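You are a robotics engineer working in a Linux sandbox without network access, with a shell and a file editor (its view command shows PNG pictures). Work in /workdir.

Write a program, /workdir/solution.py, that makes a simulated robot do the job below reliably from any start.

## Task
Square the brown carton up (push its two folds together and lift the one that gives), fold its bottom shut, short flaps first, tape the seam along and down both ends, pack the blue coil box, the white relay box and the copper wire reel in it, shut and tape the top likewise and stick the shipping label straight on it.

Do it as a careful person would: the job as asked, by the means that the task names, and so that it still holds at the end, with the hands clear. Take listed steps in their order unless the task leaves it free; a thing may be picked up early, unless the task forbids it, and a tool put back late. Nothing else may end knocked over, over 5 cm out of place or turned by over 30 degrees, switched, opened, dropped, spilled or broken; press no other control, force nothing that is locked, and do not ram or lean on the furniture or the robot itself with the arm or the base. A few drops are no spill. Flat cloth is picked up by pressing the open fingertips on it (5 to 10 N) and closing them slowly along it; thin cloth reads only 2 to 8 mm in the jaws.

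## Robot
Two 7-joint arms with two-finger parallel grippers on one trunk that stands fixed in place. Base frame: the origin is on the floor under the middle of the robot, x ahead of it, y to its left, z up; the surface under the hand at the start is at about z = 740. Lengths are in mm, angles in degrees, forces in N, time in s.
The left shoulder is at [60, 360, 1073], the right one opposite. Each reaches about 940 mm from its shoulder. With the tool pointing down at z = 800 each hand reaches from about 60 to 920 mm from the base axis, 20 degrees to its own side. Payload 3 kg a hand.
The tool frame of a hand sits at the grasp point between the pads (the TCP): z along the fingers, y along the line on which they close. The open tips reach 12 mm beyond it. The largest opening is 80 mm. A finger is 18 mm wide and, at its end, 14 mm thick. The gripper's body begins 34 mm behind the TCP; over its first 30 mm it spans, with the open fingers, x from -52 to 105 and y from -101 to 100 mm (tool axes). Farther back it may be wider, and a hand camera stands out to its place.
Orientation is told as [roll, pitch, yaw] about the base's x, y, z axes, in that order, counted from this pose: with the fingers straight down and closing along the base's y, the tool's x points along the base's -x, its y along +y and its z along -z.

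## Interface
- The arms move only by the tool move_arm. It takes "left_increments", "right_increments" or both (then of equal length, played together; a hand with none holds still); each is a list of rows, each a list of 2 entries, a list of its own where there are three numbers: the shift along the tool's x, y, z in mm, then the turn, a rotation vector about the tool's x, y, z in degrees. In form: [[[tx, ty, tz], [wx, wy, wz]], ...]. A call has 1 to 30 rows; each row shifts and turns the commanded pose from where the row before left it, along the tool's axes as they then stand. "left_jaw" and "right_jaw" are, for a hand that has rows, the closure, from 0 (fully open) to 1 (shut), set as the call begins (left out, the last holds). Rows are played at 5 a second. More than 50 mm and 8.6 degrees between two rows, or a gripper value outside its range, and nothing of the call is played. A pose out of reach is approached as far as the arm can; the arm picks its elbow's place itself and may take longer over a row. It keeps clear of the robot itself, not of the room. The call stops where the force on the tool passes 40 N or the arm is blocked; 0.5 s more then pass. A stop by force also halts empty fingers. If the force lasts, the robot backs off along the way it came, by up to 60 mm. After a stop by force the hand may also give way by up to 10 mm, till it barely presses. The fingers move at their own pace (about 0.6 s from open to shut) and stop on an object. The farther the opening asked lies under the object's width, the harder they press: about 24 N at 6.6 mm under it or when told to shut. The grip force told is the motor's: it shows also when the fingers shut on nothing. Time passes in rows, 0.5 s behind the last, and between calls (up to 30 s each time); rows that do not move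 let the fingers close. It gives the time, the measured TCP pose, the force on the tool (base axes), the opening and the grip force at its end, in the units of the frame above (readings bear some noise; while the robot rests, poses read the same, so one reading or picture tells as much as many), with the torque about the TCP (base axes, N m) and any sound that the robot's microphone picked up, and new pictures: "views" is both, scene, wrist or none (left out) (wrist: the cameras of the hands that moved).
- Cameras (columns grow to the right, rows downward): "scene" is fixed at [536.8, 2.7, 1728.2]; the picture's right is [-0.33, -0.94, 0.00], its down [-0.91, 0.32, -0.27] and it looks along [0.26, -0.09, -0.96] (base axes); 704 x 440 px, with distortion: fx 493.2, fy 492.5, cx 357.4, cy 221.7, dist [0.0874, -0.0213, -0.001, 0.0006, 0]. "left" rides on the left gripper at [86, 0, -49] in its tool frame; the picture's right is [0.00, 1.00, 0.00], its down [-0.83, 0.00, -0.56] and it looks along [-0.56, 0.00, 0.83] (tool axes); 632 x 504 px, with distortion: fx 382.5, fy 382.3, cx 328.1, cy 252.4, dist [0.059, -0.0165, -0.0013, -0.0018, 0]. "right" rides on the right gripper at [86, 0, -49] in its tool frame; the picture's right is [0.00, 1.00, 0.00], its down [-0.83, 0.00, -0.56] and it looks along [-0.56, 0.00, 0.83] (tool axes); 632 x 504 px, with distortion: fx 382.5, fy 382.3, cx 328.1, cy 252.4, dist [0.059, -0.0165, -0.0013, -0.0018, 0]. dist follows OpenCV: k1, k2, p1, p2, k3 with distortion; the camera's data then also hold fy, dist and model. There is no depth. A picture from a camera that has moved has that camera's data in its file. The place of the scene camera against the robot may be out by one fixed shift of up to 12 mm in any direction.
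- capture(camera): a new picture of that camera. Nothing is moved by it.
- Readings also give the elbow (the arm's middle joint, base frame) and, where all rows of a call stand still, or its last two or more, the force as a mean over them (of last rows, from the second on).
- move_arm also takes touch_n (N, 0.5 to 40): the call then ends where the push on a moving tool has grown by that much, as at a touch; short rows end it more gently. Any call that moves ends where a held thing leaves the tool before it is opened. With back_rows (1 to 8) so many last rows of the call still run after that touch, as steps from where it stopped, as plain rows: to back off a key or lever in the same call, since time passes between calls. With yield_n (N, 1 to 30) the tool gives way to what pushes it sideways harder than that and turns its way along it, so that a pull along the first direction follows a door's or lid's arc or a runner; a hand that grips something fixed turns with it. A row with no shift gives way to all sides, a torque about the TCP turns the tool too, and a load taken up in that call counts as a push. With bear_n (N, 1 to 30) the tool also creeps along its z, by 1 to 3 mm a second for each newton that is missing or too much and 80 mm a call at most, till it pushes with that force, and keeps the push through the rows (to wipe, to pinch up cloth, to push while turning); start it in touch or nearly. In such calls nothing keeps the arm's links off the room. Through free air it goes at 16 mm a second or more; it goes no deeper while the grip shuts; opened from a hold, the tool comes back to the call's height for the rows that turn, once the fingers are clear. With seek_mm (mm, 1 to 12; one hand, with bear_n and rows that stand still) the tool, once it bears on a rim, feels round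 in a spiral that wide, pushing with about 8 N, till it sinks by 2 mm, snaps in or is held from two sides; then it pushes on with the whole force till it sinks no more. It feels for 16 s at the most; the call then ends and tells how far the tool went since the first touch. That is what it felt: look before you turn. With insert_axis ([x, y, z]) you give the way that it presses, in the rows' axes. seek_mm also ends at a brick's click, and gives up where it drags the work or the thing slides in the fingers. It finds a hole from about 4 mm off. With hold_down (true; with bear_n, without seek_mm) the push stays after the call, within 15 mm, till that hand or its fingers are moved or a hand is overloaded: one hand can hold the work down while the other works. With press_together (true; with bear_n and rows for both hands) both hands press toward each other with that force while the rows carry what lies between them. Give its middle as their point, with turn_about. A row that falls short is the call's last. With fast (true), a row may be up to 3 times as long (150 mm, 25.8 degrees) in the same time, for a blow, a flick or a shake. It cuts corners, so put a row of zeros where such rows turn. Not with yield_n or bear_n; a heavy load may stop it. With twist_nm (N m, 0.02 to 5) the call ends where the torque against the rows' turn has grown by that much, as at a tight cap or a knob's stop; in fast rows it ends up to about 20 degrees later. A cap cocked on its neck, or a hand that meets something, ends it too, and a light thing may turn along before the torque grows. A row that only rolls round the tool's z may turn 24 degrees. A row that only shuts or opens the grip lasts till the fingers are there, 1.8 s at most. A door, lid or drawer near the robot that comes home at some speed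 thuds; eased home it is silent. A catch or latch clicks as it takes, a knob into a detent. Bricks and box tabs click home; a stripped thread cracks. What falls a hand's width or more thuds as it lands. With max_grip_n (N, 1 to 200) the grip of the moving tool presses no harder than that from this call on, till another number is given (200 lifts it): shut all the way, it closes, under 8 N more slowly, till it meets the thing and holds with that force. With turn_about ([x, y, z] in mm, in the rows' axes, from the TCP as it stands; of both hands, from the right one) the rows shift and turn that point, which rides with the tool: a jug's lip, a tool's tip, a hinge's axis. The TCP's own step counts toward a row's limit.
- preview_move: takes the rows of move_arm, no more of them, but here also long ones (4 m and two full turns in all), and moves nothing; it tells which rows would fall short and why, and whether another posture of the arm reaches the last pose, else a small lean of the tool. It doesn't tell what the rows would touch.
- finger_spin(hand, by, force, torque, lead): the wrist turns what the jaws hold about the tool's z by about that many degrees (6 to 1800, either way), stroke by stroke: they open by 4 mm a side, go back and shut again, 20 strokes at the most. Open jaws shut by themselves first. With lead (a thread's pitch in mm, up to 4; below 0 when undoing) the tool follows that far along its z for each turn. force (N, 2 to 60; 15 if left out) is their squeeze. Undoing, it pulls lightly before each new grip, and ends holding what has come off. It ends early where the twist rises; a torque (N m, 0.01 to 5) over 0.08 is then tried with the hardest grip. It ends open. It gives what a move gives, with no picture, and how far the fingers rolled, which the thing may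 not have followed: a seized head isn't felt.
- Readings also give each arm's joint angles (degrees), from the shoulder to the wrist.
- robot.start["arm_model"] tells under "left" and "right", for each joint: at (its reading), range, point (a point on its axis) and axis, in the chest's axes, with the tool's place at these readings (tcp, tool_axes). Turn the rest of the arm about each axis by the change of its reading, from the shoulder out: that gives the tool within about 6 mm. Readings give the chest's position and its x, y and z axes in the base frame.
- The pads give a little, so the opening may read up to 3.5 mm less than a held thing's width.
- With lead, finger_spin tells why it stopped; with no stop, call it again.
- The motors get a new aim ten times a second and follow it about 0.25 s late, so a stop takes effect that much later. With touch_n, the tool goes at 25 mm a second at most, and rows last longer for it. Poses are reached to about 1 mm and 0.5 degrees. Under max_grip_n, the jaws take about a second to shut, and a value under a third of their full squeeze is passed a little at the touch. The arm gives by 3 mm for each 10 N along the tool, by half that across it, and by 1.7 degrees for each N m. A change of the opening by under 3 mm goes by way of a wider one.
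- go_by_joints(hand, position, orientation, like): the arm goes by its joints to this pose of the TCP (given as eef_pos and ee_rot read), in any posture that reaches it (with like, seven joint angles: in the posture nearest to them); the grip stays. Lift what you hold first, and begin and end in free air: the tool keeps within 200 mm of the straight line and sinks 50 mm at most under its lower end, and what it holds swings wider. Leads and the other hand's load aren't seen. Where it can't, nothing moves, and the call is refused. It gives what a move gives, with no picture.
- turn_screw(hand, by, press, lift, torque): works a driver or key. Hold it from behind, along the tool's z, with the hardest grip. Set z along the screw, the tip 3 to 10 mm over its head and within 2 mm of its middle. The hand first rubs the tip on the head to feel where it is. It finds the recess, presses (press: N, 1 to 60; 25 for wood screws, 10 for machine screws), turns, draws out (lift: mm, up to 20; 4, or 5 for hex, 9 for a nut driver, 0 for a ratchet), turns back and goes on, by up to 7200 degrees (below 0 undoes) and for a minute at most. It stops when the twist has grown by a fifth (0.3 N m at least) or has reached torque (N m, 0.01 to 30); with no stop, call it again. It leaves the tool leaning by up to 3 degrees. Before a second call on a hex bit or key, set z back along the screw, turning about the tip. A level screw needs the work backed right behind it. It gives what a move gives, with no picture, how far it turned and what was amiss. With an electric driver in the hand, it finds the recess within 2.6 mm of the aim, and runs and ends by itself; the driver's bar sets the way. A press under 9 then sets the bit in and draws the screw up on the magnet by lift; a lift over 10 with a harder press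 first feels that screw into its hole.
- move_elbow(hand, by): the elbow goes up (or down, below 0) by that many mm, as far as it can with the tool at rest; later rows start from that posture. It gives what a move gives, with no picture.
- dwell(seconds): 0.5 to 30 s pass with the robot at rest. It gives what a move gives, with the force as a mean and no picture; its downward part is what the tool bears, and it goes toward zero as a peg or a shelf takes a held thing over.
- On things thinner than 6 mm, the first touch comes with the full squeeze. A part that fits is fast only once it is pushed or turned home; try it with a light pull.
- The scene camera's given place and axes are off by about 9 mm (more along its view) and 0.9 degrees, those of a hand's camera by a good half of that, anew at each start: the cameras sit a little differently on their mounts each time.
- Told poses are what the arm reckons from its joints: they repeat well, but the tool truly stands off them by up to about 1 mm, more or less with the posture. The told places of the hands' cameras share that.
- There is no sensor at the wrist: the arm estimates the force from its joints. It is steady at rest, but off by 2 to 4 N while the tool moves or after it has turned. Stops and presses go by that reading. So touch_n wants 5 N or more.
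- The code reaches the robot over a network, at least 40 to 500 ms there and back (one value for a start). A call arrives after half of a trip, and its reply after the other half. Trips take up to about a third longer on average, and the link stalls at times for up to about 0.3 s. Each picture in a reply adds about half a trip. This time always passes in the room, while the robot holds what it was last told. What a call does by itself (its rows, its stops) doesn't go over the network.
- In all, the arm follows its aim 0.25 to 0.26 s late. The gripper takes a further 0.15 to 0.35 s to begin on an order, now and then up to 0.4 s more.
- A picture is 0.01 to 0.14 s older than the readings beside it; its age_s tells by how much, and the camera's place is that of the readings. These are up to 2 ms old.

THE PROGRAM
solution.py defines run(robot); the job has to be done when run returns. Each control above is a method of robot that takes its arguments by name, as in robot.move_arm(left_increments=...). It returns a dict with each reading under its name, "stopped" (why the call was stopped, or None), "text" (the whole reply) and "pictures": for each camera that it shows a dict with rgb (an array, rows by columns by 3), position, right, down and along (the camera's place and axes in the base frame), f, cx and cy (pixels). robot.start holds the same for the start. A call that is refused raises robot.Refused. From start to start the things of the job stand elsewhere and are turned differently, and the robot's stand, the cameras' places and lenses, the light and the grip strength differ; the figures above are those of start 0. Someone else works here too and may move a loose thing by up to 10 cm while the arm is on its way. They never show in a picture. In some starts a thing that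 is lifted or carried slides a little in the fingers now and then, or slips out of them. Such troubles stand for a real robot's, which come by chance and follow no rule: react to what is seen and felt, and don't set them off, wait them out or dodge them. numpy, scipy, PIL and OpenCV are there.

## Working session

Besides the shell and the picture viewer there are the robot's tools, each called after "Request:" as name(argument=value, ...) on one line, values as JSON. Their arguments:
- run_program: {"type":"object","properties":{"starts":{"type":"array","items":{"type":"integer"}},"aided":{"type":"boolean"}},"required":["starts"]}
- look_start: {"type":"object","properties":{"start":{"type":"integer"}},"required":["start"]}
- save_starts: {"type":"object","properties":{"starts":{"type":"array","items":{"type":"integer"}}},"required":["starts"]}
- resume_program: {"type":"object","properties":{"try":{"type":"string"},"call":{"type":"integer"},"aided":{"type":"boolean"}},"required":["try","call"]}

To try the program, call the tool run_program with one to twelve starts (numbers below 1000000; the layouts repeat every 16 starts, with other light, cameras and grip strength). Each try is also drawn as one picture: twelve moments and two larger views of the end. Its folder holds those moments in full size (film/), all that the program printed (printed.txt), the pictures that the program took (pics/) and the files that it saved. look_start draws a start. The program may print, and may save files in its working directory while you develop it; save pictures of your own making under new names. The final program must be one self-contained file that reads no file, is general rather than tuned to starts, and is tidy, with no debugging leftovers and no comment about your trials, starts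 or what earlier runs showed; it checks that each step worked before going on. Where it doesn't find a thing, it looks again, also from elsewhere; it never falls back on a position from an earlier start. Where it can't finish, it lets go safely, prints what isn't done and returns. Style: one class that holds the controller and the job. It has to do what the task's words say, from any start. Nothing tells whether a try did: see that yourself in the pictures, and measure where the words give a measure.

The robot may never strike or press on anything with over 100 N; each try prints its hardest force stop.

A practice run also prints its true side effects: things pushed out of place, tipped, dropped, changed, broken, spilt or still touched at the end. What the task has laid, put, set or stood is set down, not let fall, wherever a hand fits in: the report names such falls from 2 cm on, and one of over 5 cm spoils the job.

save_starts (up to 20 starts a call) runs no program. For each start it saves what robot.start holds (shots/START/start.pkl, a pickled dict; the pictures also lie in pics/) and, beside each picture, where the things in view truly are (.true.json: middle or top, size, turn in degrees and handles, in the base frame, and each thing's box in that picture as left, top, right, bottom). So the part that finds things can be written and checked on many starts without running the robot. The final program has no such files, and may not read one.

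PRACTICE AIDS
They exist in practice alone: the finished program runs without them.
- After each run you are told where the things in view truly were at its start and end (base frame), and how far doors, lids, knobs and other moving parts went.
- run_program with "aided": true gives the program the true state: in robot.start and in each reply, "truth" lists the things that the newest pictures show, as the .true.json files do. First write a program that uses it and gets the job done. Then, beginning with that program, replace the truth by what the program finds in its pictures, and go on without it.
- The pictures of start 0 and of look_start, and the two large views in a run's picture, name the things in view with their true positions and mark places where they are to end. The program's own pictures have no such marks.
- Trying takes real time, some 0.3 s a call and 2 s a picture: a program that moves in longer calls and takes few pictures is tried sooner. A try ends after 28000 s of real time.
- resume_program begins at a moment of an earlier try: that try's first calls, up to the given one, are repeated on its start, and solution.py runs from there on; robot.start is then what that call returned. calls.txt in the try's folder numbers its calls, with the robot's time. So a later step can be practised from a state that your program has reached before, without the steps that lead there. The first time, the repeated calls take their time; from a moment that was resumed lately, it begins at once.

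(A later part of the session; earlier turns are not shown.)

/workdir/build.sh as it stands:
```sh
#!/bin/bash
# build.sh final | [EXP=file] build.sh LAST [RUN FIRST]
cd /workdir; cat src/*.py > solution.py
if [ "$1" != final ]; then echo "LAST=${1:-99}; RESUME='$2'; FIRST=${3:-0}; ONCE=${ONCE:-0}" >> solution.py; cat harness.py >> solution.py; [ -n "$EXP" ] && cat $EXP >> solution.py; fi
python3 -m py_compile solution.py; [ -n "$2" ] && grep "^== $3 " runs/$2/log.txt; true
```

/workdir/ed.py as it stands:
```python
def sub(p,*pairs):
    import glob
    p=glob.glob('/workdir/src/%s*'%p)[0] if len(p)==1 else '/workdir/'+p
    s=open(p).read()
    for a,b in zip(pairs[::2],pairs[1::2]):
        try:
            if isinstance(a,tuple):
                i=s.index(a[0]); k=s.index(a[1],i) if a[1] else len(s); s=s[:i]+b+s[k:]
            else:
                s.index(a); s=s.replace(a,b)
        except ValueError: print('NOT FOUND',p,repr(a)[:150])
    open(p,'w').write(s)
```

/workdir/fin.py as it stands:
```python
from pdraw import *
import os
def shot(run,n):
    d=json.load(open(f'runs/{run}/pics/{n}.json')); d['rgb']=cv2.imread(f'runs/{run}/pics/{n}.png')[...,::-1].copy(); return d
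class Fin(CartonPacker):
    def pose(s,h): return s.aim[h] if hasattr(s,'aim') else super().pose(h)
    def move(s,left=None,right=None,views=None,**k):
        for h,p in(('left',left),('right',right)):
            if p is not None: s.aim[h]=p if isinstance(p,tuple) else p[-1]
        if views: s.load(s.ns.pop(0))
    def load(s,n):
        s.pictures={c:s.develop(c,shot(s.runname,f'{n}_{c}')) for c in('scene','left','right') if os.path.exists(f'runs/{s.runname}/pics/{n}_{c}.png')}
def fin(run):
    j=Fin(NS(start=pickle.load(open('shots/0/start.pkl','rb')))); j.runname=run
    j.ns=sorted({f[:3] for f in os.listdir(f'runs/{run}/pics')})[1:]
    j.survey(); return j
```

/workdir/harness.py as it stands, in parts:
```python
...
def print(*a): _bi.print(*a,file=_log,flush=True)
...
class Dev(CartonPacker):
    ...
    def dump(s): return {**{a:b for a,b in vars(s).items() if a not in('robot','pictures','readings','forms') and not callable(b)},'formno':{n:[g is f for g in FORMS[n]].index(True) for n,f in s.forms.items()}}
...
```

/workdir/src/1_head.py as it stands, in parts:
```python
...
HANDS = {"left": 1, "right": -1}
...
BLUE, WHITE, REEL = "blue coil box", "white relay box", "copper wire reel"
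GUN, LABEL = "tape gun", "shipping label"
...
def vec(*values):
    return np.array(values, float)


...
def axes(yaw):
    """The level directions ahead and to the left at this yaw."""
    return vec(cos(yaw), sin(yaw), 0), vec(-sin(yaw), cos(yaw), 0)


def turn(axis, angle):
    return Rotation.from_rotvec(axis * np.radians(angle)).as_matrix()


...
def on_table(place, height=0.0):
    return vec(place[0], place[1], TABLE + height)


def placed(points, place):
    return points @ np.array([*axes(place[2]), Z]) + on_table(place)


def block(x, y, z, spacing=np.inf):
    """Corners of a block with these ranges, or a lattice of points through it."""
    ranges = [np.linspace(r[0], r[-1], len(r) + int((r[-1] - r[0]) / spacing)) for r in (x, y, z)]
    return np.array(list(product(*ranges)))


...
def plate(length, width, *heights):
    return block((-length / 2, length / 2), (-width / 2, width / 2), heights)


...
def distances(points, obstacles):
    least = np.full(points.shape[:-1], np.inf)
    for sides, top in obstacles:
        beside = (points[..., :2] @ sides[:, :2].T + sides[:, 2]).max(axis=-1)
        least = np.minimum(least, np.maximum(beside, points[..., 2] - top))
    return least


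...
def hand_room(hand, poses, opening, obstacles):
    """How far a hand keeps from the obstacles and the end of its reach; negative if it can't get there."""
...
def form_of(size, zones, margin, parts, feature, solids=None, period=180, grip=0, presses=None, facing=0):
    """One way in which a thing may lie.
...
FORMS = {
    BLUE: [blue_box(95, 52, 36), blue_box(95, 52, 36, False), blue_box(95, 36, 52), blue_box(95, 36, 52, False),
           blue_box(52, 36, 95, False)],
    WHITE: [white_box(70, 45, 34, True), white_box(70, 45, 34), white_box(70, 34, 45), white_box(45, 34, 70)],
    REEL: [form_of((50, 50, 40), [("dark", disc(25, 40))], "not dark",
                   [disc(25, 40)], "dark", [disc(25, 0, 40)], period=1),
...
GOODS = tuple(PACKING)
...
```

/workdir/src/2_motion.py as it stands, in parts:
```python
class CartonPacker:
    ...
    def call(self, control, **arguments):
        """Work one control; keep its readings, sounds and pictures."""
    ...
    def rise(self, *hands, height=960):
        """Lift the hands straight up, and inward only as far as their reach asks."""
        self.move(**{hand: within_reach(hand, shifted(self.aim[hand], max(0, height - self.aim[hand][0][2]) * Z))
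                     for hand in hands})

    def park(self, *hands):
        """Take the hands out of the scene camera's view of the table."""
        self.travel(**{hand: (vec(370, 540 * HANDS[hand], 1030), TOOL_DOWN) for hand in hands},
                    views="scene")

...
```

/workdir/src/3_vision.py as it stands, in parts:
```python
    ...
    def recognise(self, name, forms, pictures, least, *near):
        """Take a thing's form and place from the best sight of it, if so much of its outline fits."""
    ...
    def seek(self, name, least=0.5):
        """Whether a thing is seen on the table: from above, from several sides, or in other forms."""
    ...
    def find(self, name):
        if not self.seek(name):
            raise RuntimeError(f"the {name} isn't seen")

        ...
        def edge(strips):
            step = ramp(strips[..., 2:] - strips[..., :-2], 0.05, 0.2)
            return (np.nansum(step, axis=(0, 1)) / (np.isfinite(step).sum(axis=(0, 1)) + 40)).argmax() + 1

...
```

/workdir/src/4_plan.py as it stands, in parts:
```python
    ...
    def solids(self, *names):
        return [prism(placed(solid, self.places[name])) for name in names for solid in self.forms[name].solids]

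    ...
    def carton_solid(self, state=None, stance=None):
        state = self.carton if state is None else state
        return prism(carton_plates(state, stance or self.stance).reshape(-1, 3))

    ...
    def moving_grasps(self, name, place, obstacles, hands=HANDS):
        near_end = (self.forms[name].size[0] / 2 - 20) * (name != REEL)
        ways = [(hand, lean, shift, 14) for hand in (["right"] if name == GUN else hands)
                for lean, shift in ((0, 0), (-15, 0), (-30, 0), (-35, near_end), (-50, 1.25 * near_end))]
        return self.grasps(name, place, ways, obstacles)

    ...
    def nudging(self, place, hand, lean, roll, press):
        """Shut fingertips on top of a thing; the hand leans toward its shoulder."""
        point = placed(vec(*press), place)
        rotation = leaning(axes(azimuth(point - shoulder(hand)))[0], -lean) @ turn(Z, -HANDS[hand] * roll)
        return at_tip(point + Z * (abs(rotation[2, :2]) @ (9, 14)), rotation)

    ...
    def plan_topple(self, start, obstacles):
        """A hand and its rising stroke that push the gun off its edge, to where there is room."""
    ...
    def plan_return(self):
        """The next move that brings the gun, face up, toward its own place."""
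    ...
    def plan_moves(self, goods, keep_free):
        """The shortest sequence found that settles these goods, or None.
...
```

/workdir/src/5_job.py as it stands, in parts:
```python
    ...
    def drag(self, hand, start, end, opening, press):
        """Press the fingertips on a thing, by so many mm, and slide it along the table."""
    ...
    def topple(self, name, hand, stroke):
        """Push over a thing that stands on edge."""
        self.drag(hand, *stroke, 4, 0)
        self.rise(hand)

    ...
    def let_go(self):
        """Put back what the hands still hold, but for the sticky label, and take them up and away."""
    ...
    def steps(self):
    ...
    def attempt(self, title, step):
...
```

```bash
cd /workdir; cat harness.py exp4.py; grep -n "facing" src/*.py; sed -n 255,275p runs/085_start91/calls.txt | tr '\n' ';'; ls runs/085_start91/pics | grep png | tail -24 | tr '\n' ' '; tail -3 runs/085_start91/calls.txt
```

```text
# ======== development harness ========
import sys as _sys, os as _os, pickle as _pk, time as _tm, builtins as _bi, traceback as _tb
np.set_printoptions(precision=1,suppress=True,linewidth=250)
_log=open('log.txt','w')
def print(*a): _bi.print(*a,file=_log,flush=True)
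_TN={GUN:'red tape gun'}
class Dev(CartonPacker):
    truth={}; n=0; fresh=[]
    def call(s,control,**k):
        t=_tm.process_time(); r=super().call(control,**k); s.n+=1
        for x in r.get('truth') or []: s.truth[x['name']]=x
        s.fresh=r.get('truth') or s.fresh
        if r.get('pictures'):
            _os.makedirs('rec',exist_ok=True)
            _pk.dump(dict(readings={a:b for a,b in s.readings.items() if a not in('pictures',)},truth=s.fresh,state=s.dump(),
                pictures={c:{**p,'rgb':cv2.imencode('.png',np.uint8(p['rgb'])[:,:,::-1])[1]} for c,p in r['pictures'].items()}),open('rec/%03d.pkl'%s.n,'wb'))
        return r
    def dump(s): return {**{a:b for a,b in vars(s).items() if a not in('robot','pictures','readings','forms') and not callable(b)},'formno':{n:[g is f for g in FORMS[n]].index(True) for n,f in s.forms.items()}}
    def where(s): return '>'.join(f.name for f in _tb.extract_stack()[:-2] if f.filename.endswith('solution.py') and f.name not in('run','attempt','<lambda>','<module>','move','travel','spot_carton','find_carton','refine','search','carton_now'))
    def move(s,left=None,right=None,**k):
        try: return super().move(left,right,**k)
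        finally:
            o=''
            for h,p in(('left',left),('right',right)):
                if p is None: continue
                g=p if isinstance(p,tuple) else p[-1]; P,R=s.pose(h); q=np.array(s.readings[h+'_joint angles'])
                lim=np.minimum(q-[-164,-99,-164,6,-164,-33,-209],[164,99,164,174,164,179,119]-q)
                o+=' %s%s e%.1f F%s w%.1f'%(h[0],P.round().astype(int),np.linalg.norm(P-g[0]),s.force(h).round().astype(int),s.opening(h))+(' LIM%d=%d'%(lim.argmin()+1,q[lim.argmin()]) if lim.min()<8 else '')
                if h=='right' and 'right' in s.held: o+=' T%.2f el%d'%(vec(*s.readings['right_wrist_torque'])@R[:,2],s.readings['right_elbow'][2])
            print('%3d %5.1f %s%s %s %s%s'%(s.n,s.readings['time_s'],s.where(),o,s.heard[:60],'PIC' if k.get('views') else '',' STOP '+s.readings['stopped'][:100] if s.readings['stopped'] else ''))
            if k.get('views') and s.held: s.inhand()
    def inhand(s):
        for h,t in s.held.items():
            for x in s.fresh:
                if x['name']==_TN.get(t.name,t.name): P,R=s.pose(h); print('      !inhand',t.name,R.T@(vec(*x['centre'])-P),R.T@(vec(*x['handles'][0])-P) if x.get('handles') else '')
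    def true_place(s,n):
        t=next((x for x in s.fresh if x['name']==_TN.get(n,n)),None)
        if not t: return None
        if n==GUN: return vec(*(vec(*t['handles'][0])+57*axes(t['yaw'])[0])[:2],t['yaw']) if 'handles' in t else None
        return vec(*t['centre'][:2],t['yaw']+90*(n==LABEL))
    def spot(s,n,f,p,near=None,span=125):
        r=super().spot(n,f,p,near,span)
        if 'calibrate' not in s.where():
            t=s.true_place(n); e=None
            if r and t is not None: e=r.place-t; e[2]=wrap(e[2],0,f.period)
            print('      spot',n,[g is f for g in FORMS[n]].index(True),p.camera,r and '%s sc%.2f sh%.2f'%(r.place,r.score,r.share),'err',e, '' if r else t)
        return r
    def spot_carton(s,pics,stance,guess,span=125,swing=15):
        r=super().spot_carton(pics,stance,guess,span,swing)
        if 'calibrate' not in s.where():
            T={x['name'][13:]:x for x in s.fresh if x['name'].startswith('brown carton')}; e=''
            if '' in T:
                c=vec(*T['']['centre'])
                if stance=='lying': e=r.place[:3]-vec(*c[:2],T['']['yaw']+90)
                else:
                    f=carton_plates(r.place,stance)[[1,3]].mean(1); d=f-c; d=d[np.linalg.norm(d,axis=1).argmin()]
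                    e=vec(*d,wrap(r.place[2]-T['']['yaw'],0,90))
            print('      carton',stance,''.join(p.camera[0] for p in pics),r.place.round().astype(int),'sc%.2f sh%.2f'%(r.score,r.share),'err',e,' '.join(''.join(w[0] for w in n.split())+'=%d'%t['now'] for n,t in sorted(T.items()) if 'now' in t and ('wall' not in n or n=='left wall')))
        return r
    def calibrate(s,pics):
        super().calibrate(pics); print('      mounts',s.mounts)
    def tape_cover(s,*a):
        r=super().tape_cover(*a); print('      !tape %.2f'%r); return r
    def refine(s,m,f,*a):
        r=super().refine(m,f,*a)
        if len(a[0])!=8 and s.where().split('>')[-1] in('gun_seat','labelled'): print('      !fit',r[0],'%.2f'%r[1])
        return r
    def search(s,*a):
        r=super().search(*a)
        if s.where().split('>')[-1] in('put_in','labelled') and a[1]=='any': print('      !search %.2f'%r[0],r[1])
        return r
    def choose_site(s):
        r=super().choose_site(); p,sp=s.opening_room(r); print('      site',r,'room %.0f spare %.0f'%(clearance(p,s.obstacles(*GOODS)),sp),'table',s.table,'clutter',len(s.clutter)); return r
    def attempt(s,title,step):
        titles=[t for t,_ in s.steps()]; k=titles.index(title) if title in titles else -1
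        if 0<=k<FIRST: return True
        if k>LAST: return False
        print('== %d %s call %d t %.1f cpu %.0f'%(k,title,s.n,s.readings['time_s'],_tm.process_time()))
        _pk.dump(s.dump(),open('cp%d.pkl'%k,'wb'))
        if not(ONCE and k>=3): return super().attempt(title,step)
        for i in range(ONCE):
            try: step(); return True
            except RuntimeError as e:
                print('FAILED',title,e)
                keep=s.pictures; s.pictures={}
                for c in('scene',*HANDS): s.call('capture',camera=c)
                s.pictures=keep
                if i==ONCE-1: raise SystemExit
                s.let_go()
def run(robot):
    j=Dev(robot)
    if RESUME: vars(j).update(_pk.load(open('/workdir/runs/%s/cp%d.pkl'%(RESUME,FIRST),'rb')))
    try: j.run()
    except Exception: print(_tb.format_exc()); raise

def run(robot):
    j=Dev(robot); vars(j).update(_pk.load(open('/workdir/runs/%s/rec/%03d.pkl'%REC,'rb'))['state']); j.aim={h:j.pose(h) for h in HANDS}; j.forms={n:FORMS[n][k] for n,k in getattr(j,'formno',{n:0 for n in FORMS}).items()}
    try: body(j)
    except Exception: print(_tb.format_exc())
    for c in('scene',*HANDS): j.call('capture',camera=c)
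def J(j): print('   J',*[vec(*j.readings[h+'_joint angles']).round() for h in HANDS])
src/1_head.py:360:def form_of(size, zones, margin, parts, feature, solids=None, period=180, grip=0, presses=None, facing=0):
src/1_head.py:366:    stands on edge is `facing` to its left (1) or right (-1).
src/1_head.py:374:                           presses=presses or [(0, 0, size[2])], facing=facing)
src/1_head.py:392:def gun_on_edge(facing, pitch):
src/1_head.py:395:        return (points + vec(116, -10 * facing, 0)) @ turn(X, 90 * facing) @ turn(Y, pitch) - 116 * X
src/1_head.py:400:                   [handle], "red", [handle, roll, roller], period=360, facing=facing)
src/4_plan.py:187:                    - 20 * min(10, clearance(area, obstacles)) - 40 * side * self.forms[GUN].facing)
src/4_plan.py:198:        if self.forms[GUN].facing:
255 773.6 s move_arm;256 776.4 s move_arm;257 781.0 s move_arm;258 783.0 s move_arm;259 785.8 s move_arm;260 786.8 s move_arm;261 789.5 s go_by_joints;262 792.0 s go_by_joints;263 796.5 s move_arm;264 810.5 s move_arm;265 812.9 s move_arm;266 814.6 s move_arm;267 817.0 s go_by_joints;268 824.2 s go_by_joints;269 828.1 s move_arm;270 843.7 s move_arm;271 846.5 s move_arm;272 847.5 s move_arm;273 851.4 s move_arm;274 866.5 s move_arm;275 869.2 s move_arm;261_scene.png 266_right.png 266_scene.png 271_left.png 271_scene.png 274_right.png 274_scene.png 276_right.png 281_right.png 287_scene.png 288_right.png 293_scene.png 294_right.png 297_scene.png 298_right.png 301_scene.png 302_right.png 305_scene.png 306_right.png 309_scene.png 310_right.png 313_scene.png 314_right.png 317_scene.png 291 957.3 s move_arm
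292 958.4 s move_arm
293 962.4 s move_arm
```

```bash
cd /workdir; cat > /tmp/e.py <<'EOF'
from ed import sub
sub('1', "presses=None, facing=0):", "presses=None, falls=()):",
'''A thing that
    stands on edge is `facing` to its left (1) or right (-1).''', '''A thing that
    stands on edge has `falls`: the area it would fall on and the stroke for that, the best first.''',
"presses=presses or [(0, 0, size[2])], facing=facing)", "presses=presses or [(0, 0, size[2])], falls=falls)",
('def blue_box(', 'def gun_on_edge'), '''def box_falls(length, width, tall):
    """The ways to push over a box that stands on its end; none if it lies."""
    return [(block((width / 2, width / 2 + tall + 15), (-length / 2, length / 2), (0,), 15) @ turn(Z, heading),
             block((-60, 30), (0,), (tall - 12,)) @ turn(Z, heading))
            for heading in (90, -90, 0, 180) if tall > length]


def blue_box(*size, printed=False):
    """The blue box with a face of this size on top."""
    top, whole, paper = plate(*size), plate(*size[:2], 0, size[2]), plate(*vec(*size) * (0.84, 0.73, 1))
    if printed:
        return form_of(size, [("blue", top), ("light", paper)], "not blue", [paper], "not blue")
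    return form_of(size, [("any", whole), ("blue", top)], "not blue", [whole], "blue", falls=box_falls(*size))


def white_box(*size, printed=False):
    """The white box with a face of this size on top."""
    top, text = plate(*size), [("print", plate(48, 26, size[2]))] * printed
    return form_of(size, [("white", top), *text], "table", [top], "bright", falls=box_falls(*size))


''',
'''    """The gun standing on edge, with its handle rising from the table at this pitch."""''',
'''    """The gun on edge, facing left (1) or right (-1), with its handle rising at this pitch."""''',
'''    return form_of((40, 26, 30), [("card", roll)''', '''    falls = [(block((20, 160), (-150 * side, -30 * side), (0,)), [(67, 55 * side, 62), (67, -25 * side, 112)])
             for side in (facing, -facing)]
    return form_of((40, 26, 30), [("card", roll)''',
"period=360, facing=facing)", "period=360, falls=falls)",
('    BLUE: [blue_box(', '    REEL: [form_of'), '''    BLUE: [blue_box(95, 52, 36, printed=True), blue_box(95, 52, 36), blue_box(95, 36, 52, printed=True),
           blue_box(95, 36, 52), blue_box(52, 36, 95)],
    WHITE: [white_box(70, 45, 34, printed=True), white_box(70, 45, 34), white_box(70, 34, 45),
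            white_box(45, 34, 70)],
''')
sub('3', "def seek(self, name, least=0.5):", "def seek(self, name, least=0.4):",
 "grid[-1, left, :2]\n", "vec(np.inf, grid[0, left, 1])\n")
sub('4', ('    def free_room(', '    def settled'), '''    def room_at(self, points, obstacles):
        """How far these points keep from the obstacles; negative at the table's edge."""
        inside = np.minimum(points[..., :2] - self.table[0], self.table[1] - points[..., :2]).min(axis=-1)
        return np.minimum(distances(points, obstacles), 10 * (inside - 16)).min(axis=-1)

    def free_room(self, name, places, obstacles):
        """The room round a thing at each of these places."""
        return self.room_at(np.array([placed(self.forms[name].footprint, place) for place in places]), obstacles)

''',
('        for distance, heading in product((40, 60', '        return None\n\n    def plan_topple'),
'''        for distance, heading in product((40, 60, 80, 110, 150, 200, 260, 330, 400), range(0, 360, 20)):
            path = [start + axes(heading)[0] * distance * share for share in np.linspace(0, 1, 9)]
            if (self.free_room(name, path, obstacles).min() > least
                    and all(self.moving_grasps(name, place, obstacles) for place in path[-3::2])):
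                for way in sorted(ways, key=lambda way: way[1]):
                    if hand_room(way[0], [self.nudging(place, *way) for place in path[::4]], 4, obstacles) > 3:
                        return path[-1], way
''',
('    def plan_topple(', '    def plan_return'), '''    def plan_topple(self, name, toward):
        """A hand and its stroke that push over a thing on edge: to where there is room, toward a point."""
        start, obstacles = self.places[name], self.obstacles(name) + [self.carton_solid()]
        rated = [(np.linalg.norm(placed(area, start).mean(axis=0) - on_table(toward)) + 80 * rank
                  - 20 * min(10, self.room_at(placed(area, start), obstacles)), points)
                 for rank, (area, points) in enumerate(self.forms[name].falls)]
        rated.sort(key=lambda pair: pair[0])
        for (_, points), lean, hand, roll in product(rated, (0, 20, 35), HANDS, range(0, 360, 30)):
            stroke = [self.nudging(start, hand, lean, roll, point) for point in points]
            if min(hand_room(hand, stroke, 4, obstacles), hand_room(hand, stroke[:1], 4, self.solids(name))) > 4:
                return hand, stroke
        raise RuntimeError(f"the {name} can't be reached where it stands")

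''',
'''        if self.forms[GUN].facing:
            return self.topple, *self.plan_topple(start, obstacles)''', '''        if self.forms[GUN].falls:
            return self.topple, *self.plan_topple(GUN, self.gun_home)''')
sub('5', '''        """Push over a thing that stands on edge."""
        self.drag(hand, *stroke, 4, 0)
        self.rise(hand)
''', '''        """Push over a thing that stands on edge."""
        self.park("left" if hand == "right" else "right")
        self.drag(hand, *stroke, 4, 0)
        self.rise(hand)
        self.find(name)
''', '''        for _ in range(4):
            moves = self.plan_moves(goods, keep_free)
''', '''        for _ in range(5):
            if name := next((name for name in goods if self.forms[name].falls), None):
                self.topple(name, *self.plan_topple(name, (700, 220)))
                continue
            moves = self.plan_moves(goods, keep_free)
''', "        for _ in range(8):\n            try:", "        for _ in range(12):\n            try:")
EOF
./py /tmp/e.py; cat > /tmp/t.py <<'EOF'
from fin import *
j=fin('085_start90'); print(j.places,j.table)
j.stance='upright'; j.carton=vec(682,-121,-29,90,-55,-57,-55,-57)
pickle.dump({k:v for k,v in vars(j).items() if k in('places','table','clutter','gun_home','stance','carton','mounts','grey')},open('s90.pkl','wb'))
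del j.places[BLUE]; j.load('263'); print(j.recognise(BLUE,FORMS[BLUE],[j.pictures['scene']],.4),j.places[BLUE],j.forms[BLUE].size)
print(j.plan_topple(BLUE,(700,220)))
j=fin('085_start91'); j.gun_home=j.places[GUN]
for g in GOODS: del j.places[g]
j.stance='upright'; j.carton=vec(674,-130,-29,90,46,87,46,87)
pickle.dump({k:v for k,v in vars(j).items() if k in('places','table','clutter','gun_home','stance','carton','mounts','grey')},open('s91.pkl','wb'))
j.places[GUN]=vec(986.9,-133.8,-108.9); j.forms[GUN]=FORMS[GUN][1]
t=time.time(); p=j.plan_return(); print(p,time.time()-t)
j.places[GUN]=p[1]; p=j.plan_return(); print(p,time.time()-t)
EOF
./py /tmp/t.py
```

```text
{'shipping label': array([870.2, 103.4,  14.2]), 'tape gun': array([ 743.4, -426.1,   33.4]), 'blue coil box': array([664.2, 167.7, -25.6]), 'white relay box': array([626.4, 299.6, -55.9]), 'copper wire reel': array([708.3, 258.5,  -0. ])} (array([ 552., -860.]), array([ inf, 500.]))
True [843.4 176.4  29.7] (52, 36, 95)
('left', [(array([869.2, 125.4, 837.8]), array([[ 0.9, -0.3,  0.3],
       [-0.3, -1. , -0.1],
       [ 0.3,  0. , -0.9]])), (array([824.5, 203.3, 837.8]), array([[ 0.9, -0.2,  0.3],
       [-0.2, -1. , -0.1],
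       [ 0.3,  0. , -0.9]]))])Traceback (most recent call last):
  File "/tmp/t.py", line 12, in <module>
    t=time.time(); p=j.plan_return(); print(p,time.time()-t)
                     ~~~~~~~~~~~~~^^
  File "<string>", line 1306, in plan_return
RuntimeError: the gun can't be gripped where it lies
```

```bash
cd /workdir; cat > /tmp/t.py <<'EOF'
from fin import *
j=Fin(NS(start=pickle.load(open('shots/0/start.pkl','rb')))); vars(j).update(pickle.load(open('s91.pkl','rb')))
j.places[GUN]=start=vec(986.9,-133.8,-108.9); j.forms[GUN]=FORMS[GUN][1]; name=GUN
ob=j.obstacles(GUN)+[j.carton_solid()]
print(j.free_room(GUN,[start],ob))
ways = list(product(HANDS, (0, 20, 35, 45), (180, 90, 270, 45, 20, 0), j.forms[name].presses))
for d,h in product((80,150,200,260,330,400),range(160,300,10)):
    path = [start + axes(h)[0] * d * share for share in np.linspace(0, 1, 9)]
    fr=j.free_room(name, path, ob).min()
    if fr>0: print(d,h,round(fr),[len(j.moving_grasps(name,p,ob)) for p in path[-3::2]],round(max(hand_room(w[0], [j.nudging(p, *w) for p in path[::4]], 4, ob) for w in ways)))
EOF
./py /tmp/t.py
```

```text
[95.1]
80 160 16 [0, 0] -1
80 170 19 [0, 0] -1
80 180 25 [0, 0] -1
80 190 33 [0, 0] -1
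80 200 43 [0, 0] 0
80 210 54 [0, 0] 4
80 220 66 [0, 0] 5
80 230 80 [0, 0] 11
80 240 94 [0, 0] 16
80 250 95 [0, 0] 16
80 260 95 [0, 0] 16
80 270 95 [0, 0] 16
80 280 95 [0, 0] 14
80 290 95 [0, 0] 1
150 210 18 [0, 0] -1
150 220 41 [0, 0] 3
150 230 66 [0, 0] 13
150 240 92 [0, 0] 16
150 250 92 [0, 0] 16
150 260 70 [0, 0] 16
150 270 50 [0, 0] 16
150 280 37 [0, 0] 7
150 290 43 [0, 0] -1
200 220 32 [0, 0] 4
200 230 62 [0, 0] 14
200 240 92 [0, 0] 16
200 250 92 [0, 0] 16
200 260 58 [0, 0] 16
200 270 24 [0, 0] 16
200 290 4 [0, 0] -1
260 220 31 [0, 0] 4
260 230 62 [0, 0] 8
260 240 92 [0, 0] 16
260 250 92 [0, 0] 16
260 260 49 [0, 0] 16
260 270 5 [0, 0] 16
330 220 13 [0, 0] 3
330 230 64 [0, 0] 16
330 240 71 [0, 1] 16
330 250 52 [0, 0] 16
330 260 45 [0, 0] 16
400 220 5 [0, 0] 13
400 230 63 [0, 3] 16
400 240 16 [0, 3] 16
```

```bash
cd /workdir; cat > /tmp/e.py <<'EOF'
from ed import sub
sub('4', '''            path = [start + axes(heading)[0] * distance * share for share in np.linspace(0, 1, 9)]
            if (self.free_room(name, path, obstacles).min() > least
                    and all(self.moving_grasps(name, place, obstacles) for place in path[-3::2])):
''', '''            ahead = axes(heading)[0]
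            path = np.linspace(start, start + distance * ahead, 9)
            if (self.free_room(name, path, obstacles).min() > least
                    and all(self.moving_grasps(name, path[-1] - short * ahead, obstacles) for short in (0, 15))):
''')
EOF
./py /tmp/e.py; cat > /tmp/t.py <<'EOF'
from fin import *
j=Fin(NS(start=pickle.load(open('shots/0/start.pkl','rb')))); vars(j).update(pickle.load(open('s91.pkl','rb')))
j.places[GUN]=start=vec(986.9,-133.8,-108.9); j.forms[GUN]=FORMS[GUN][1]; name=GUN
t=time.time(); p=j.plan_return(); print(p,time.time()-t)
j.places[GUN]=p[1]; p=j.plan_return(); print(p,time.time()-t)
EOF
./py /tmp/t.py; cat > /tmp/x.py <<'EOF'
def run(robot):
    j=Dev(robot); which='s91' if robot.start['time_s']>780 else 's90'
    vars(j).update(_pk.load(open('/workdir/%s.pkl'%which,'rb')))
    try:
        j.let_go()
        if which=='s91':
            j.attempt('x',j.fetch_gun)
            j.attempt(*j.steps()[9])
        else:
            del j.places[BLUE]; j.filled[BLUE]=1e9
            j.attempt(*j.steps()[6])
    except Exception: print(_tb.format_exc())
    for c in('scene',*HANDS): j.call('capture',camera=c)
EOF
EXP=/tmp/x.py ONCE=0 ./build.sh 10
```

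```text
(<bound method CartonPacker.nudge of <fin.Fin object at 0x7fae74e0cc20>>, array([ 786.9, -480.2, -108.9]), ('right', 35, 90, (60, -18, 60))) 0.44995999336242676
(<bound method CartonPacker.turn_face_up of <fin.Fin object at 0x7fae74e0cc20>>, array([ 765. , -472.5,   12.6]), namespace(hand='right', lean=-15, shift=0, depth=14, heading=np.float64(71.1), opening=44.5), namespace(hand='right', lean=0, shift=0, depth=14, heading=np.float64(372.6224451593313), opening=44.5)) 0.4632568359375
```

Request:
resume_program(try="085_start91", call=269, aided=true)

```text
start 91: the program ran to its end; ended at 1123 s after 89 calls; force stops 0; side effects: none; picture: runs/086_start91/film.png
truly, at the start (base frame, mm): brown carton middle [669.0, -51.0, 742.0], turned -77.0 degrees; blue coil box middle [650.0, 156.0, 758.0], turned 42.0 degrees; brown carton inside top [626.0, -61.0, 818.0], turned -77.0 degrees; white relay box middle [591.0, 306.0, 757.0], turned -117.0 degrees; copper wire reel middle [674.0, 356.0, 760.0], turned 20.0 degrees; shipping label middle [852.0, 178.0, 815.0], turned -92.0 degrees; brown carton back bottom flap middle [617.0, -217.0, 751.0], turned to 0.0 degrees (shut 90.0, open 0.0); brown carton back wall middle [704.0, -196.0, 751.0], turned to 178.0 degrees (shut 90.0, open 0.0); brown carton front bottom flap middle [583.0, -71.0, 742.0], turned to 0.0 degrees (shut 90.0, open 0.0); brown carton left bottom flap middle [578.0, -36.0, 748.0], turned to 0.0 degrees (shut 90.0, open 0.0); brown carton back top flap middle [790.0, -176.0, 751.0], turned to 0.0 degrees (shut 90.0, open 0.0); brown carton left wall middle [661.0, -16.0, 748.0], turned to 2.0 degrees (shut 90.0, open 0.0); masking tape middle [790.0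, 405.0, 752.0], turned -90.0 degrees; brown carton front top flap middle [755.0, -30.0, 742.0], turned to 0.0 degrees (shut 90.0, open 0.0); brown carton left top flap middle [743.0, 3.0, 748.0], turned to 0.0 degrees (shut 90.0, open 0.0); red tape gun middle [796.0, -449.0, 769.0], turned 12.0 degrees
truly, at the end (base frame, mm): brown carton middle [640.0, -198.0, 792.0], turned 152.0 degrees; shipping label middle [852.0, 178.0, 815.0], turned -92.0 degrees; brown carton left top flap middle [741.0, -165.0, 839.0], turned to 90.0 degrees (shut 90.0, open 0.0); brown carton right top flap middle [611.0, -95.0, 839.0], turned to 90.0 degrees (shut 90.0, open 0.0); brown carton front top flap middle [658.0, -164.0, 843.0], turned to 90.2 degrees (shut 90.0, open 0.0); brown carton left wall middle [775.0, -183.0, 792.0], turned to 89.6 degrees (shut 90.0, open 0.0); brown carton back top flap middle [694.0, -96.0, 843.0], turned to 90.3 degrees (shut 90.0, open 0.0); brown carton right wall middle [578.0, -77.0, 792.0], turned to 89.6 degrees (shut 90.0, open 0.0); brown carton back wall middle [712.0, -62.0, 792.0], turned to 90.4 degrees (shut 90.0, open 0.0); brown carton left bottom flap middle [741.0, -165.0, 745.0], turned to 89.7 degrees (shut 90.0, open 0.0); red tape gun middle [808.0, -451.0, 769.0], turned 12.0 degrees; leaflet middle [1131.0, -176.0, 873.0], turned -89.0 degrees
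truly, parts that move: brown carton back bottom flap turns from 90 (shut) to 0 (open) degrees: 0 at the start, -106.4 to 90.3 on the way, 90 at the end; brown carton back wall turns from 90 (shut) to 0 (open) degrees: 178 at the start, 45 to 178 on the way, 90.4 at the end; brown carton front bottom flap turns from 90 (shut) to 0 (open) degrees: 0 at the start, -109.3 to 91.2 on the way, 90 at the end; brown carton left bottom flap turns from 90 (shut) to 0 (open) degrees: 0 at the start, 0 to 119.4 on the way, 89.7 at the end; brown carton back top flap turns from 90 (shut) to 0 (open) degrees: 0 at the start, -105.6 to 90.3 on the way, 90.3 at the end; brown carton left wall turns from 90 (shut) to 0 (open) degrees: 2 at the start, 2 to 135 on the way, 89.6 at the end; brown carton front top flap turns from 90 (shut) to 0 (open) degrees: 0 at the start, -109 to 90.9 on the way, 90.2 at the end; brown carton left top flap turns from 90 (shut) to 0 (open) degrees: 0 at the start, -111.8 to 122.8 on the way, 90 at the end
```

Request:
resume_program(try="085_start90", call=246, aided=true)

```text
start 90: the program ran to its end; ended at 727 s after 41 calls; force stops 5, the hardest at 49 N; side effects: sp relays on the floor; sp coils was dropped, not set down; blue coil box was let fall 6 cm into its place; picture: runs/087_start90/film.png
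truly, at the start (base frame, mm): brown carton middle [712.0, -24.0, 742.0], turned -81.0 degrees; blue coil box middle [664.0, 168.0, 758.0], turned -26.0 degrees; brown carton inside top [668.0, -31.0, 818.0], turned -81.0 degrees; white relay box middle [626.0, 300.0, 757.0], turned -56.0 degrees; copper wire reel middle [708.0, 259.0, 760.0], turned -98.0 degrees; shipping label middle [869.0, 104.0, 815.0], turned -75.0 degrees; brown carton back bottom flap middle [647.0, -185.0, 751.0], turned to 0.0 degrees (shut 90.0, open 0.0); brown carton back wall middle [735.0, -172.0, 751.0], turned to 178.0 degrees (shut 90.0, open 0.0); red tape gun middle [764.0, -393.0, 769.0], turned 33.0 degrees; brown carton back top flap middle [823.0, -158.0, 751.0], turned to 0.0 degrees (shut 90.0, open 0.0); brown carton front bottom flap middle [624.0, -37.0, 742.0], turned to 0.0 degrees (shut 90.0, open 0.0); brown carton left bottom flap middle [623.0, -2.0, 748.0], turned to 0.0 degrees (shut 90.0, open 0.0); brown carton left wall middle [707.0, 11.0, 748.0], turned to 2.0 degrees (shut 90.0, open 0.0); brown carton front top flap middle [800.0, -10.0, 742.0], turned to 0.0 degrees (shut 90.0, open 0.0); brown carton left top flap middle [791.0, 24.0, 748.0], turned to 0.0 degrees (shut 90.0, open 0.0)
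truly, at the end (base frame, mm): brown carton middle [531.0, 252.0, 742.0], turned -56.0 degrees; blue coil box middle [840.0, 211.0, 758.0], turned -80.0 degrees; brown carton inside top [494.0, 227.0, 818.0], turned -56.0 degrees; white relay box middle [465.0, 403.0, 22.0], turned 179.0 degrees; copper wire reel middle [725.0, 282.0, 760.0], turned -117.0 degrees; shipping label middle [869.0, 104.0, 815.0], turned -75.0 degrees; brown carton back bottom flap middle [541.0, 93.0, 830.0], turned to -40.7 degrees (shut 90.0, open 0.0); brown carton back wall middle [607.0, 138.0, 806.0], turned to 156.4 degrees (shut 90.0, open 0.0); brown carton right bottom flap middle [559.0, 62.0, 786.0], turned to 23.5 degrees (shut 90.0, open 0.0); brown carton back top flap middle [681.0, 187.0, 805.0], turned to 0.6 degrees (shut 90.0, open 0.0); brown carton right wall middle [631.0, 102.0, 772.0], turned to 23.6 degrees (shut 90.0, open 0.0); brown carton right top flap middle [701.0, 150.0, 772.0], turned to 0.4 degrees (shut 90.0, open 0.0); brown carton left wall middle [508.0, 287.0, 775.0], turned to 23.6 degrees (shut 90.0, open 0.0); brown carton left bottom flap middle [439.0, 238.0, 769.0], turned to 10.2 degrees (shut 90.0, open 0.0); brown carton left top flap middle [578.0, 334.0, 775.0], turned to -0.0 degrees (shut 90.0, open 0.0); brown carton front bottom flap middle [459.0, 204.0, 728.0], turned to -21.7 degrees (shut 90.0, open 0.0)
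truly, parts that move: brown carton back bottom flap turns from 90 (shut) to 0 (open) degrees: 0 at the start, -106.1 to 0 on the way, -40.7 at the end; brown carton back wall turns from 90 (shut) to 0 (open) degrees: 178 at the start, 45 to 178 on the way, 156.4 at the end; brown carton back top flap turns from 90 (shut) to 0 (open) degrees: 0 at the start, -3.7 to 3.2 on the way, 0.6 at the end; brown carton front bottom flap turns from 90 (shut) to 0 (open) degrees: 0 at the start, -108.3 to 0.1 on the way, -21.7 at the end; brown carton left bottom flap turns from 90 (shut) to 0 (open) degrees: 0 at the start, -4.9 to 39.3 on the way, 10.2 at the end; brown carton left wall turns from 90 (shut) to 0 (open) degrees: 2 at the start, 2 to 135 on the way, 23.6 at the end; brown carton front top flap turns from 90 (shut) to 0 (open) degrees: 0 at the start, -1.8 to 12.6 on the way, 1.2 at the end; brown carton left top flap turns from 90 (shut) to 0 (open) degrees: 0 at the start, -0.1 to 1.2 on the way, -0 at the end
```

```bash
cd /workdir; head -30 runs/087_start90/log.txt | cut -c1-200; echo; grep -v "spot\|carton " runs/086_start91/log.txt | head -50 | cut -c1-170
```

```text
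  1 656.4 let_go>rise l[ 369  540 1049] e1.1 F[-3  0  0] w80.1  
  2 657.2 let_go>rise r[ 566 -199 1102] e0.8 F[ 1  2 -1] w80.1  
== 6 pack the blue coil box call 2 t 657.2 cpu 1
  3 660.6 pack>view_carton l[ 608   82 1103] e2.4 F[ 0 -1 -2] w80.1 r[ 608 -322 1102] e1.3 F[ 1  2 -1] w80.1  PIC
      carton upright srl [584 -14 -53  89  45   8  31  43] sc0.21 sh0.06 err [ 115.3 -220.8   50.5    2.6] bbf=-40 btf=0 fbf=-21 lbf=10 ltf=0 lw=23 rbf=23 rtf=0
      carton upright srl [506  72 -49  93  30 -71  60  89] sc0.30 sh0.10 err [  31.3 -126.9   50.5    6.9] bbf=-40 btf=0 fbf=-21 lbf=10 ltf=0 lw=23 rbf=23 rtf=0
      carton upright srl [538  57 -64  93  30 -71  75  90] sc0.40 sh0.09 err [  74.5 -157.6   50.5   -8. ] bbf=-40 btf=0 fbf=-21 lbf=10 ltf=0 lw=23 rbf=23 rtf=0
      carton upright srl [559  80 -16  88  33  65  46  86] sc0.35 sh0.07 err [ 52.2 -99.4  50.5  39.7] bbf=-40 btf=0 fbf=-21 lbf=10 ltf=0 lw=23 rbf=23 rtf=0
      carton upright srl [506  72 -49  92  30 -71  60  84] sc0.30 sh0.11 err [  31.1 -127.2   50.5    7.1] bbf=-40 btf=0 fbf=-21 lbf=10 ltf=0 lw=23 rbf=23 rtf=0
      carton upright srl [508  73 -50  94  66 -71  65  88] sc0.38 sh0.11 err [  32.  -125.    50.5    5.8] bbf=-40 btf=0 fbf=-21 lbf=10 ltf=0 lw=23 rbf=23 rtf=0
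      carton upright srl [590  88 -48  84  60  43  65  94] sc0.43 sh0.21 err [ 120.3 -117.9   50.5    8.5] bbf=-40 btf=0 fbf=-21 lbf=10 ltf=0 lw=23 rbf=23 rtf=0
      carton upright srl [594  80 -31  91  90  85  90  90] sc0.42 sh0.08 err [ 101.5 -106.2   50.5   25.1] bbf=-40 btf=0 fbf=-21 lbf=10 ltf=0 lw=23 rbf=23 rtf=0
Trying to pack the blue coil box: the carton isn't seen upright
  4 664.8 let_go>rise l[ 608   83 1123] e2.9 F[ 1  0 -2] w80.1  
  5 665.8 let_go>rise r[ 607 -321 1122] e1.4 F[1 2 0] w80.1  
  6 666.8 pack>view_carton l[ 608   83 1104] e3.1 F[ 1  0 -2] w80.1 r[ 607 -322 1102] e1.0 F[2 1 0] w80.1  PIC
      carton upright srl [570  15 -48  91  45  14  43  51] sc0.21 sh0.05 err [  95.2 -185.    50.5    7.9] bbf=-40 btf=0 fbf=-21 lbf=10 ltf=0 lw=23 rbf=23 rtf=0
      carton upright srl [506  71 -49  92  30 -70  75  90] sc0.31 sh0.11 err [  30.8 -128.2   50.5    7.4] bbf=-40 btf=0 fbf=-21 lbf=10 ltf=0 lw=23 rbf=23 rtf=0
      carton upright srl [538  61 -66  91  30 -71  75  88] sc0.40 sh0.07 err [  76.1 -158.4   50.5   -9.9] bbf=-40 btf=0 fbf=-21 lbf=10 ltf=0 lw=23 rbf=23 rtf=0
      carton upright srl [557  81 -17  90  36  67  43  84] sc0.35 sh0.06 err [ 48.5 -97.3  50.5  38.9] bbf=-40 btf=0 fbf=-21 lbf=10 ltf=0 lw=23 rbf=23 rtf=0
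      carton upright srl [506  71 -49  92  30 -70  61  90] sc0.30 sh0.11 err [  30.7 -128.3   50.5    7.5] bbf=-40 btf=0 fbf=-21 lbf=10 ltf=0 lw=23 rbf=23 rtf=0
      carton upright srl [507  73 -50  93  66 -71  65  89] sc0.38 sh0.11 err [  31.8 -125.8   50.5    6.1] bbf=-40 btf=0 fbf=-21 lbf=10 ltf=0 lw=23 rbf=23 rtf=0
      carton upright srl [589  88 -47  84  60  43  65  94] sc0.43 sh0.21 err [ 120.1 -118.6   50.5    8.6] bbf=-40 btf=0 fbf=-21 lbf=10 ltf=0 lw=23 rbf=23 rtf=0
      carton upright srl [589  83 -29  92  90  88  90  90] sc0.42 sh0.09 err [  94.3 -101.5   50.5   26.6] bbf=-40 btf=0 fbf=-21 lbf=10 ltf=0 lw=23 rbf=23 rtf=0
Trying to pack the blue coil box: the carton isn't seen upright
  7 671.0 let_go>rise l[ 608   82 1124] e0.5 F[-1 -1 -2] w80.1  
  8 671.8 let_go>rise r[ 607 -322 1122] e1.2 F[ 2  3 -2] w80.1  
  9 672.9 pack>view_carton l[ 608   81 1102] e0.4 F[ 0  0 -1] w80.1 r[ 608 -322 1102] e1.0 F[2 3 0] w80.1  PIC
      carton upright srl [583 -13 -54  89  45   9  31  43] sc0.21 sh0.07 err [ 115.4 -220.6   50.5    2.4] bbf=-40 btf=0 fbf=-21 lbf=10 ltf=0 lw=23 rbf=23 rtf=0
      carton upright srl [506  72 -49  93  30 -71  75  89] sc0.30 sh0.11 err [  31.1 -126.8   50.5    6.7] bbf=-40 btf=0 fbf=-21 lbf=10 ltf=0 lw=23 rbf=23 rtf=0

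  1 828.3 let_go>rise l[ 370  539 1050] e0.7 F[ 1  1 -2] w43.7  
  2 829.4 let_go>rise r[ 371 -541 1050] e0.5 F[0 1 2] w80.0  
== -1 x call 2 t 829.4 cpu 1
  3 830.7 fetch_gun>find>seek>park l[ 370  540 1029] e0.7 F[0 2 0] w43.7 r[ 370 -540 1029] e0.6 F[-2  2  2] w80.0  PIC
  4 844.8 fetch_gun r[ 798 -209 1009] e3.1 F[0 1 4] w80.0  PIC
  5 847.5 fetch_gun>nudge>park l[ 370  540 1030] e0.6 F[ 2  1 -2] w43.7  PIC
  6 851.2 fetch_gun>nudge>drag r[ 943 -184  840] e0.9 F[-3  1  0] w3.6  
  7 853.1 fetch_gun>nudge>drag r[ 943 -183  813] e2.4 F[-1 -1  3] w3.8  
  9 861.9 fetch_gun>nudge>drag r[ 744 -526  813] e2.9 F[1 4 6] w4.0 LIM6=-25  
 10 863.9 fetch_gun>nudge>drag r[ 724 -522  967] e0.8 F[-2  0  1] w3.6  
 11 864.9 fetch_gun>nudge>rise r[ 724 -522  966] e0.9 F[-1  1  0] w3.6  
 12 867.8 fetch_gun>nudge>find>seek>park l[ 370  540 1030] e0.7 F[0 0 0] w43.7 r[ 371 -540 1032] e2.1 F[2 2 3] w3.6  PIC
 13 885.6 fetch_gun r[ 724 -502 1011] e1.0 F[-1  1  1] w79.8  PIC
 14 887.9 fetch_gun>nudge>park l[ 370  540 1030] e0.6 F[ 2  0 -1] w43.7  PIC
 15 890.8 fetch_gun>nudge>drag r[ 766 -524  838] e0.8 F[2 1 1] w4.2  
 16 892.6 fetch_gun>nudge>drag r[ 766 -525  811] e2.9 F[-1  0  6] w4.4  
 17 894.7 fetch_gun>nudge>drag r[ 708 -504  809] e0.9 F[0 2 1] w4.2  
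 18 896.5 fetch_gun>nudge>drag r[ 710 -503  973] e1.3 F[-1  1  0] w4.2  
 19 897.6 fetch_gun>nudge>rise r[ 710 -503  973] e1.2 F[0 1 0] w4.2  
 20 900.5 fetch_gun>nudge>find>seek>park l[ 370  540 1030] e0.7 F[1 1 0] w43.7 r[ 371 -540 1031] e1.5 F[0 2 2] w4.2  PIC
 21 918.1 fetch_gun r[ 719 -500 1012] e1.2 F[0 2 2] w80.0  PIC
 22 920.5 fetch_gun>nudge>park l[ 370  540 1030] e0.5 F[1 0 0] w43.7  PIC
 23 923.5 fetch_gun>nudge>drag r[ 760 -522  838] e0.8 F[0 1 1] w3.6  
 24 925.3 fetch_gun>nudge>drag r[ 761 -523  811] e2.8 F[0 0 4] w3.8  
 25 927.4 fetch_gun>nudge>drag r[ 715 -483  810] e2.1 F[1 2 6] w3.6  
 26 929.2 fetch_gun>nudge>drag r[ 715 -483  973] e1.4 F[2 2 1] w3.6  
 27 930.3 fetch_gun>nudge>rise r[ 715 -483  973] e1.2 F[1 1 2] w3.6  
 28 933.1 fetch_gun>nudge>find>seek>park l[ 370  540 1030] e0.6 F[1 1 0] w43.7 r[ 371 -540 1032] e1.9 F[1 2 3] w3.6  PIC
 29 952.2 fetch_gun r[ 689 -473 1013] e2.2 F[0 2 0] w79.6  PIC
 30 956.0 fetch_gun>turn_face_up>pick r[ 836 -334  869] e0.9 F[1 1 1] w44.5  
 31 957.5 fetch_gun>turn_face_up>pick r[ 828 -350  802] e1.5 F[0 2 3] w44.5  
 32 960.2 fetch_gun>turn_face_up>pick r[ 822 -360  759] e1.5 F[ 1 -1  0] w44.5  
 33 962.2 fetch_gun>turn_face_up>pick>grip r[ 821 -360  759] e1.3 F[1 0 1] w22.1  
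 34 964.9 fetch_gun>turn_face_up>rise r[ 794 -360 1079] e2.2 F[ 1 -1 -5] w21.8 T0.03 el1228  
 35 967.3 fetch_gun>turn_face_up r[ 714 -484 1080] e2.6 F[ 1 -1 -4] w21.8 T-0.04 el1324  
 36 971.1 fetch_gun>turn_face_up r[ 820 -460 1068] e1.5 F[-2 -1 -4] w22.1 T-0.17 el1321  
 37 977.8 fetch_gun>turn_face_up r[ 673 -494  770] e1.5 F[ 0 -1 -2] w21.8 T0.01 el1259  
 38 979.6 fetch_gun>turn_face_up>grip r[ 673 -494  770] e1.7 F[ 1  0 -1] w44.9  
 39 981.5 fetch_gun>turn_face_up>rise r[ 673 -494  962] e2.2 F[ 0  0 -3] w44.9  
 40 984.1 fetch_gun>find>seek>park l[ 370  540 1030] e0.4 F[ 0  1 -1] w43.7 r[ 372 -540 1032] e2.6 F[-1  0 -1] w44.9  PIC
== 9 shut and tape the top call 40 t 984.1 cpu 67
 44 1003.2 seal>shut>fold_right_flap r[ 679 -169  894] e2.4 F[ 0 -1  0] w39.9  
 45 1005.3 seal>shut>fold_right_flap r[ 682 -162  859] e3.5 F[-2  2  7] w39.9  
 46 1008.3 seal>shut l[607 -74 891] e1.6 F[1 1 0] w43.9  
 47 1011.0 seal>shut l[597 -92 859] e10.8 F[-1  3 20] w43.9  
 48 1014.4 seal>shut r[ 608 -321 1101] e1.0 F[ 0 -2 -1] w39.9  PIC
 49 1017.7 seal>take_gun r[ 560 -501 1050] e0.8 F[ 0  0 -1] w39.9  
 50 1020.5 seal>take_gun>pick r[ 774 -472  883] e1.9 F[ 0  0 -1] w59.8  PIC
 51 1023.1 seal>take_gun>pick r[ 775 -474  814] e1.7 F[0 1 0] w59.8  
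 52 1026.5 seal>take_gun>pick r[ 775 -474  768] e2.0 F[ 1 -1  0] w59.8  
```

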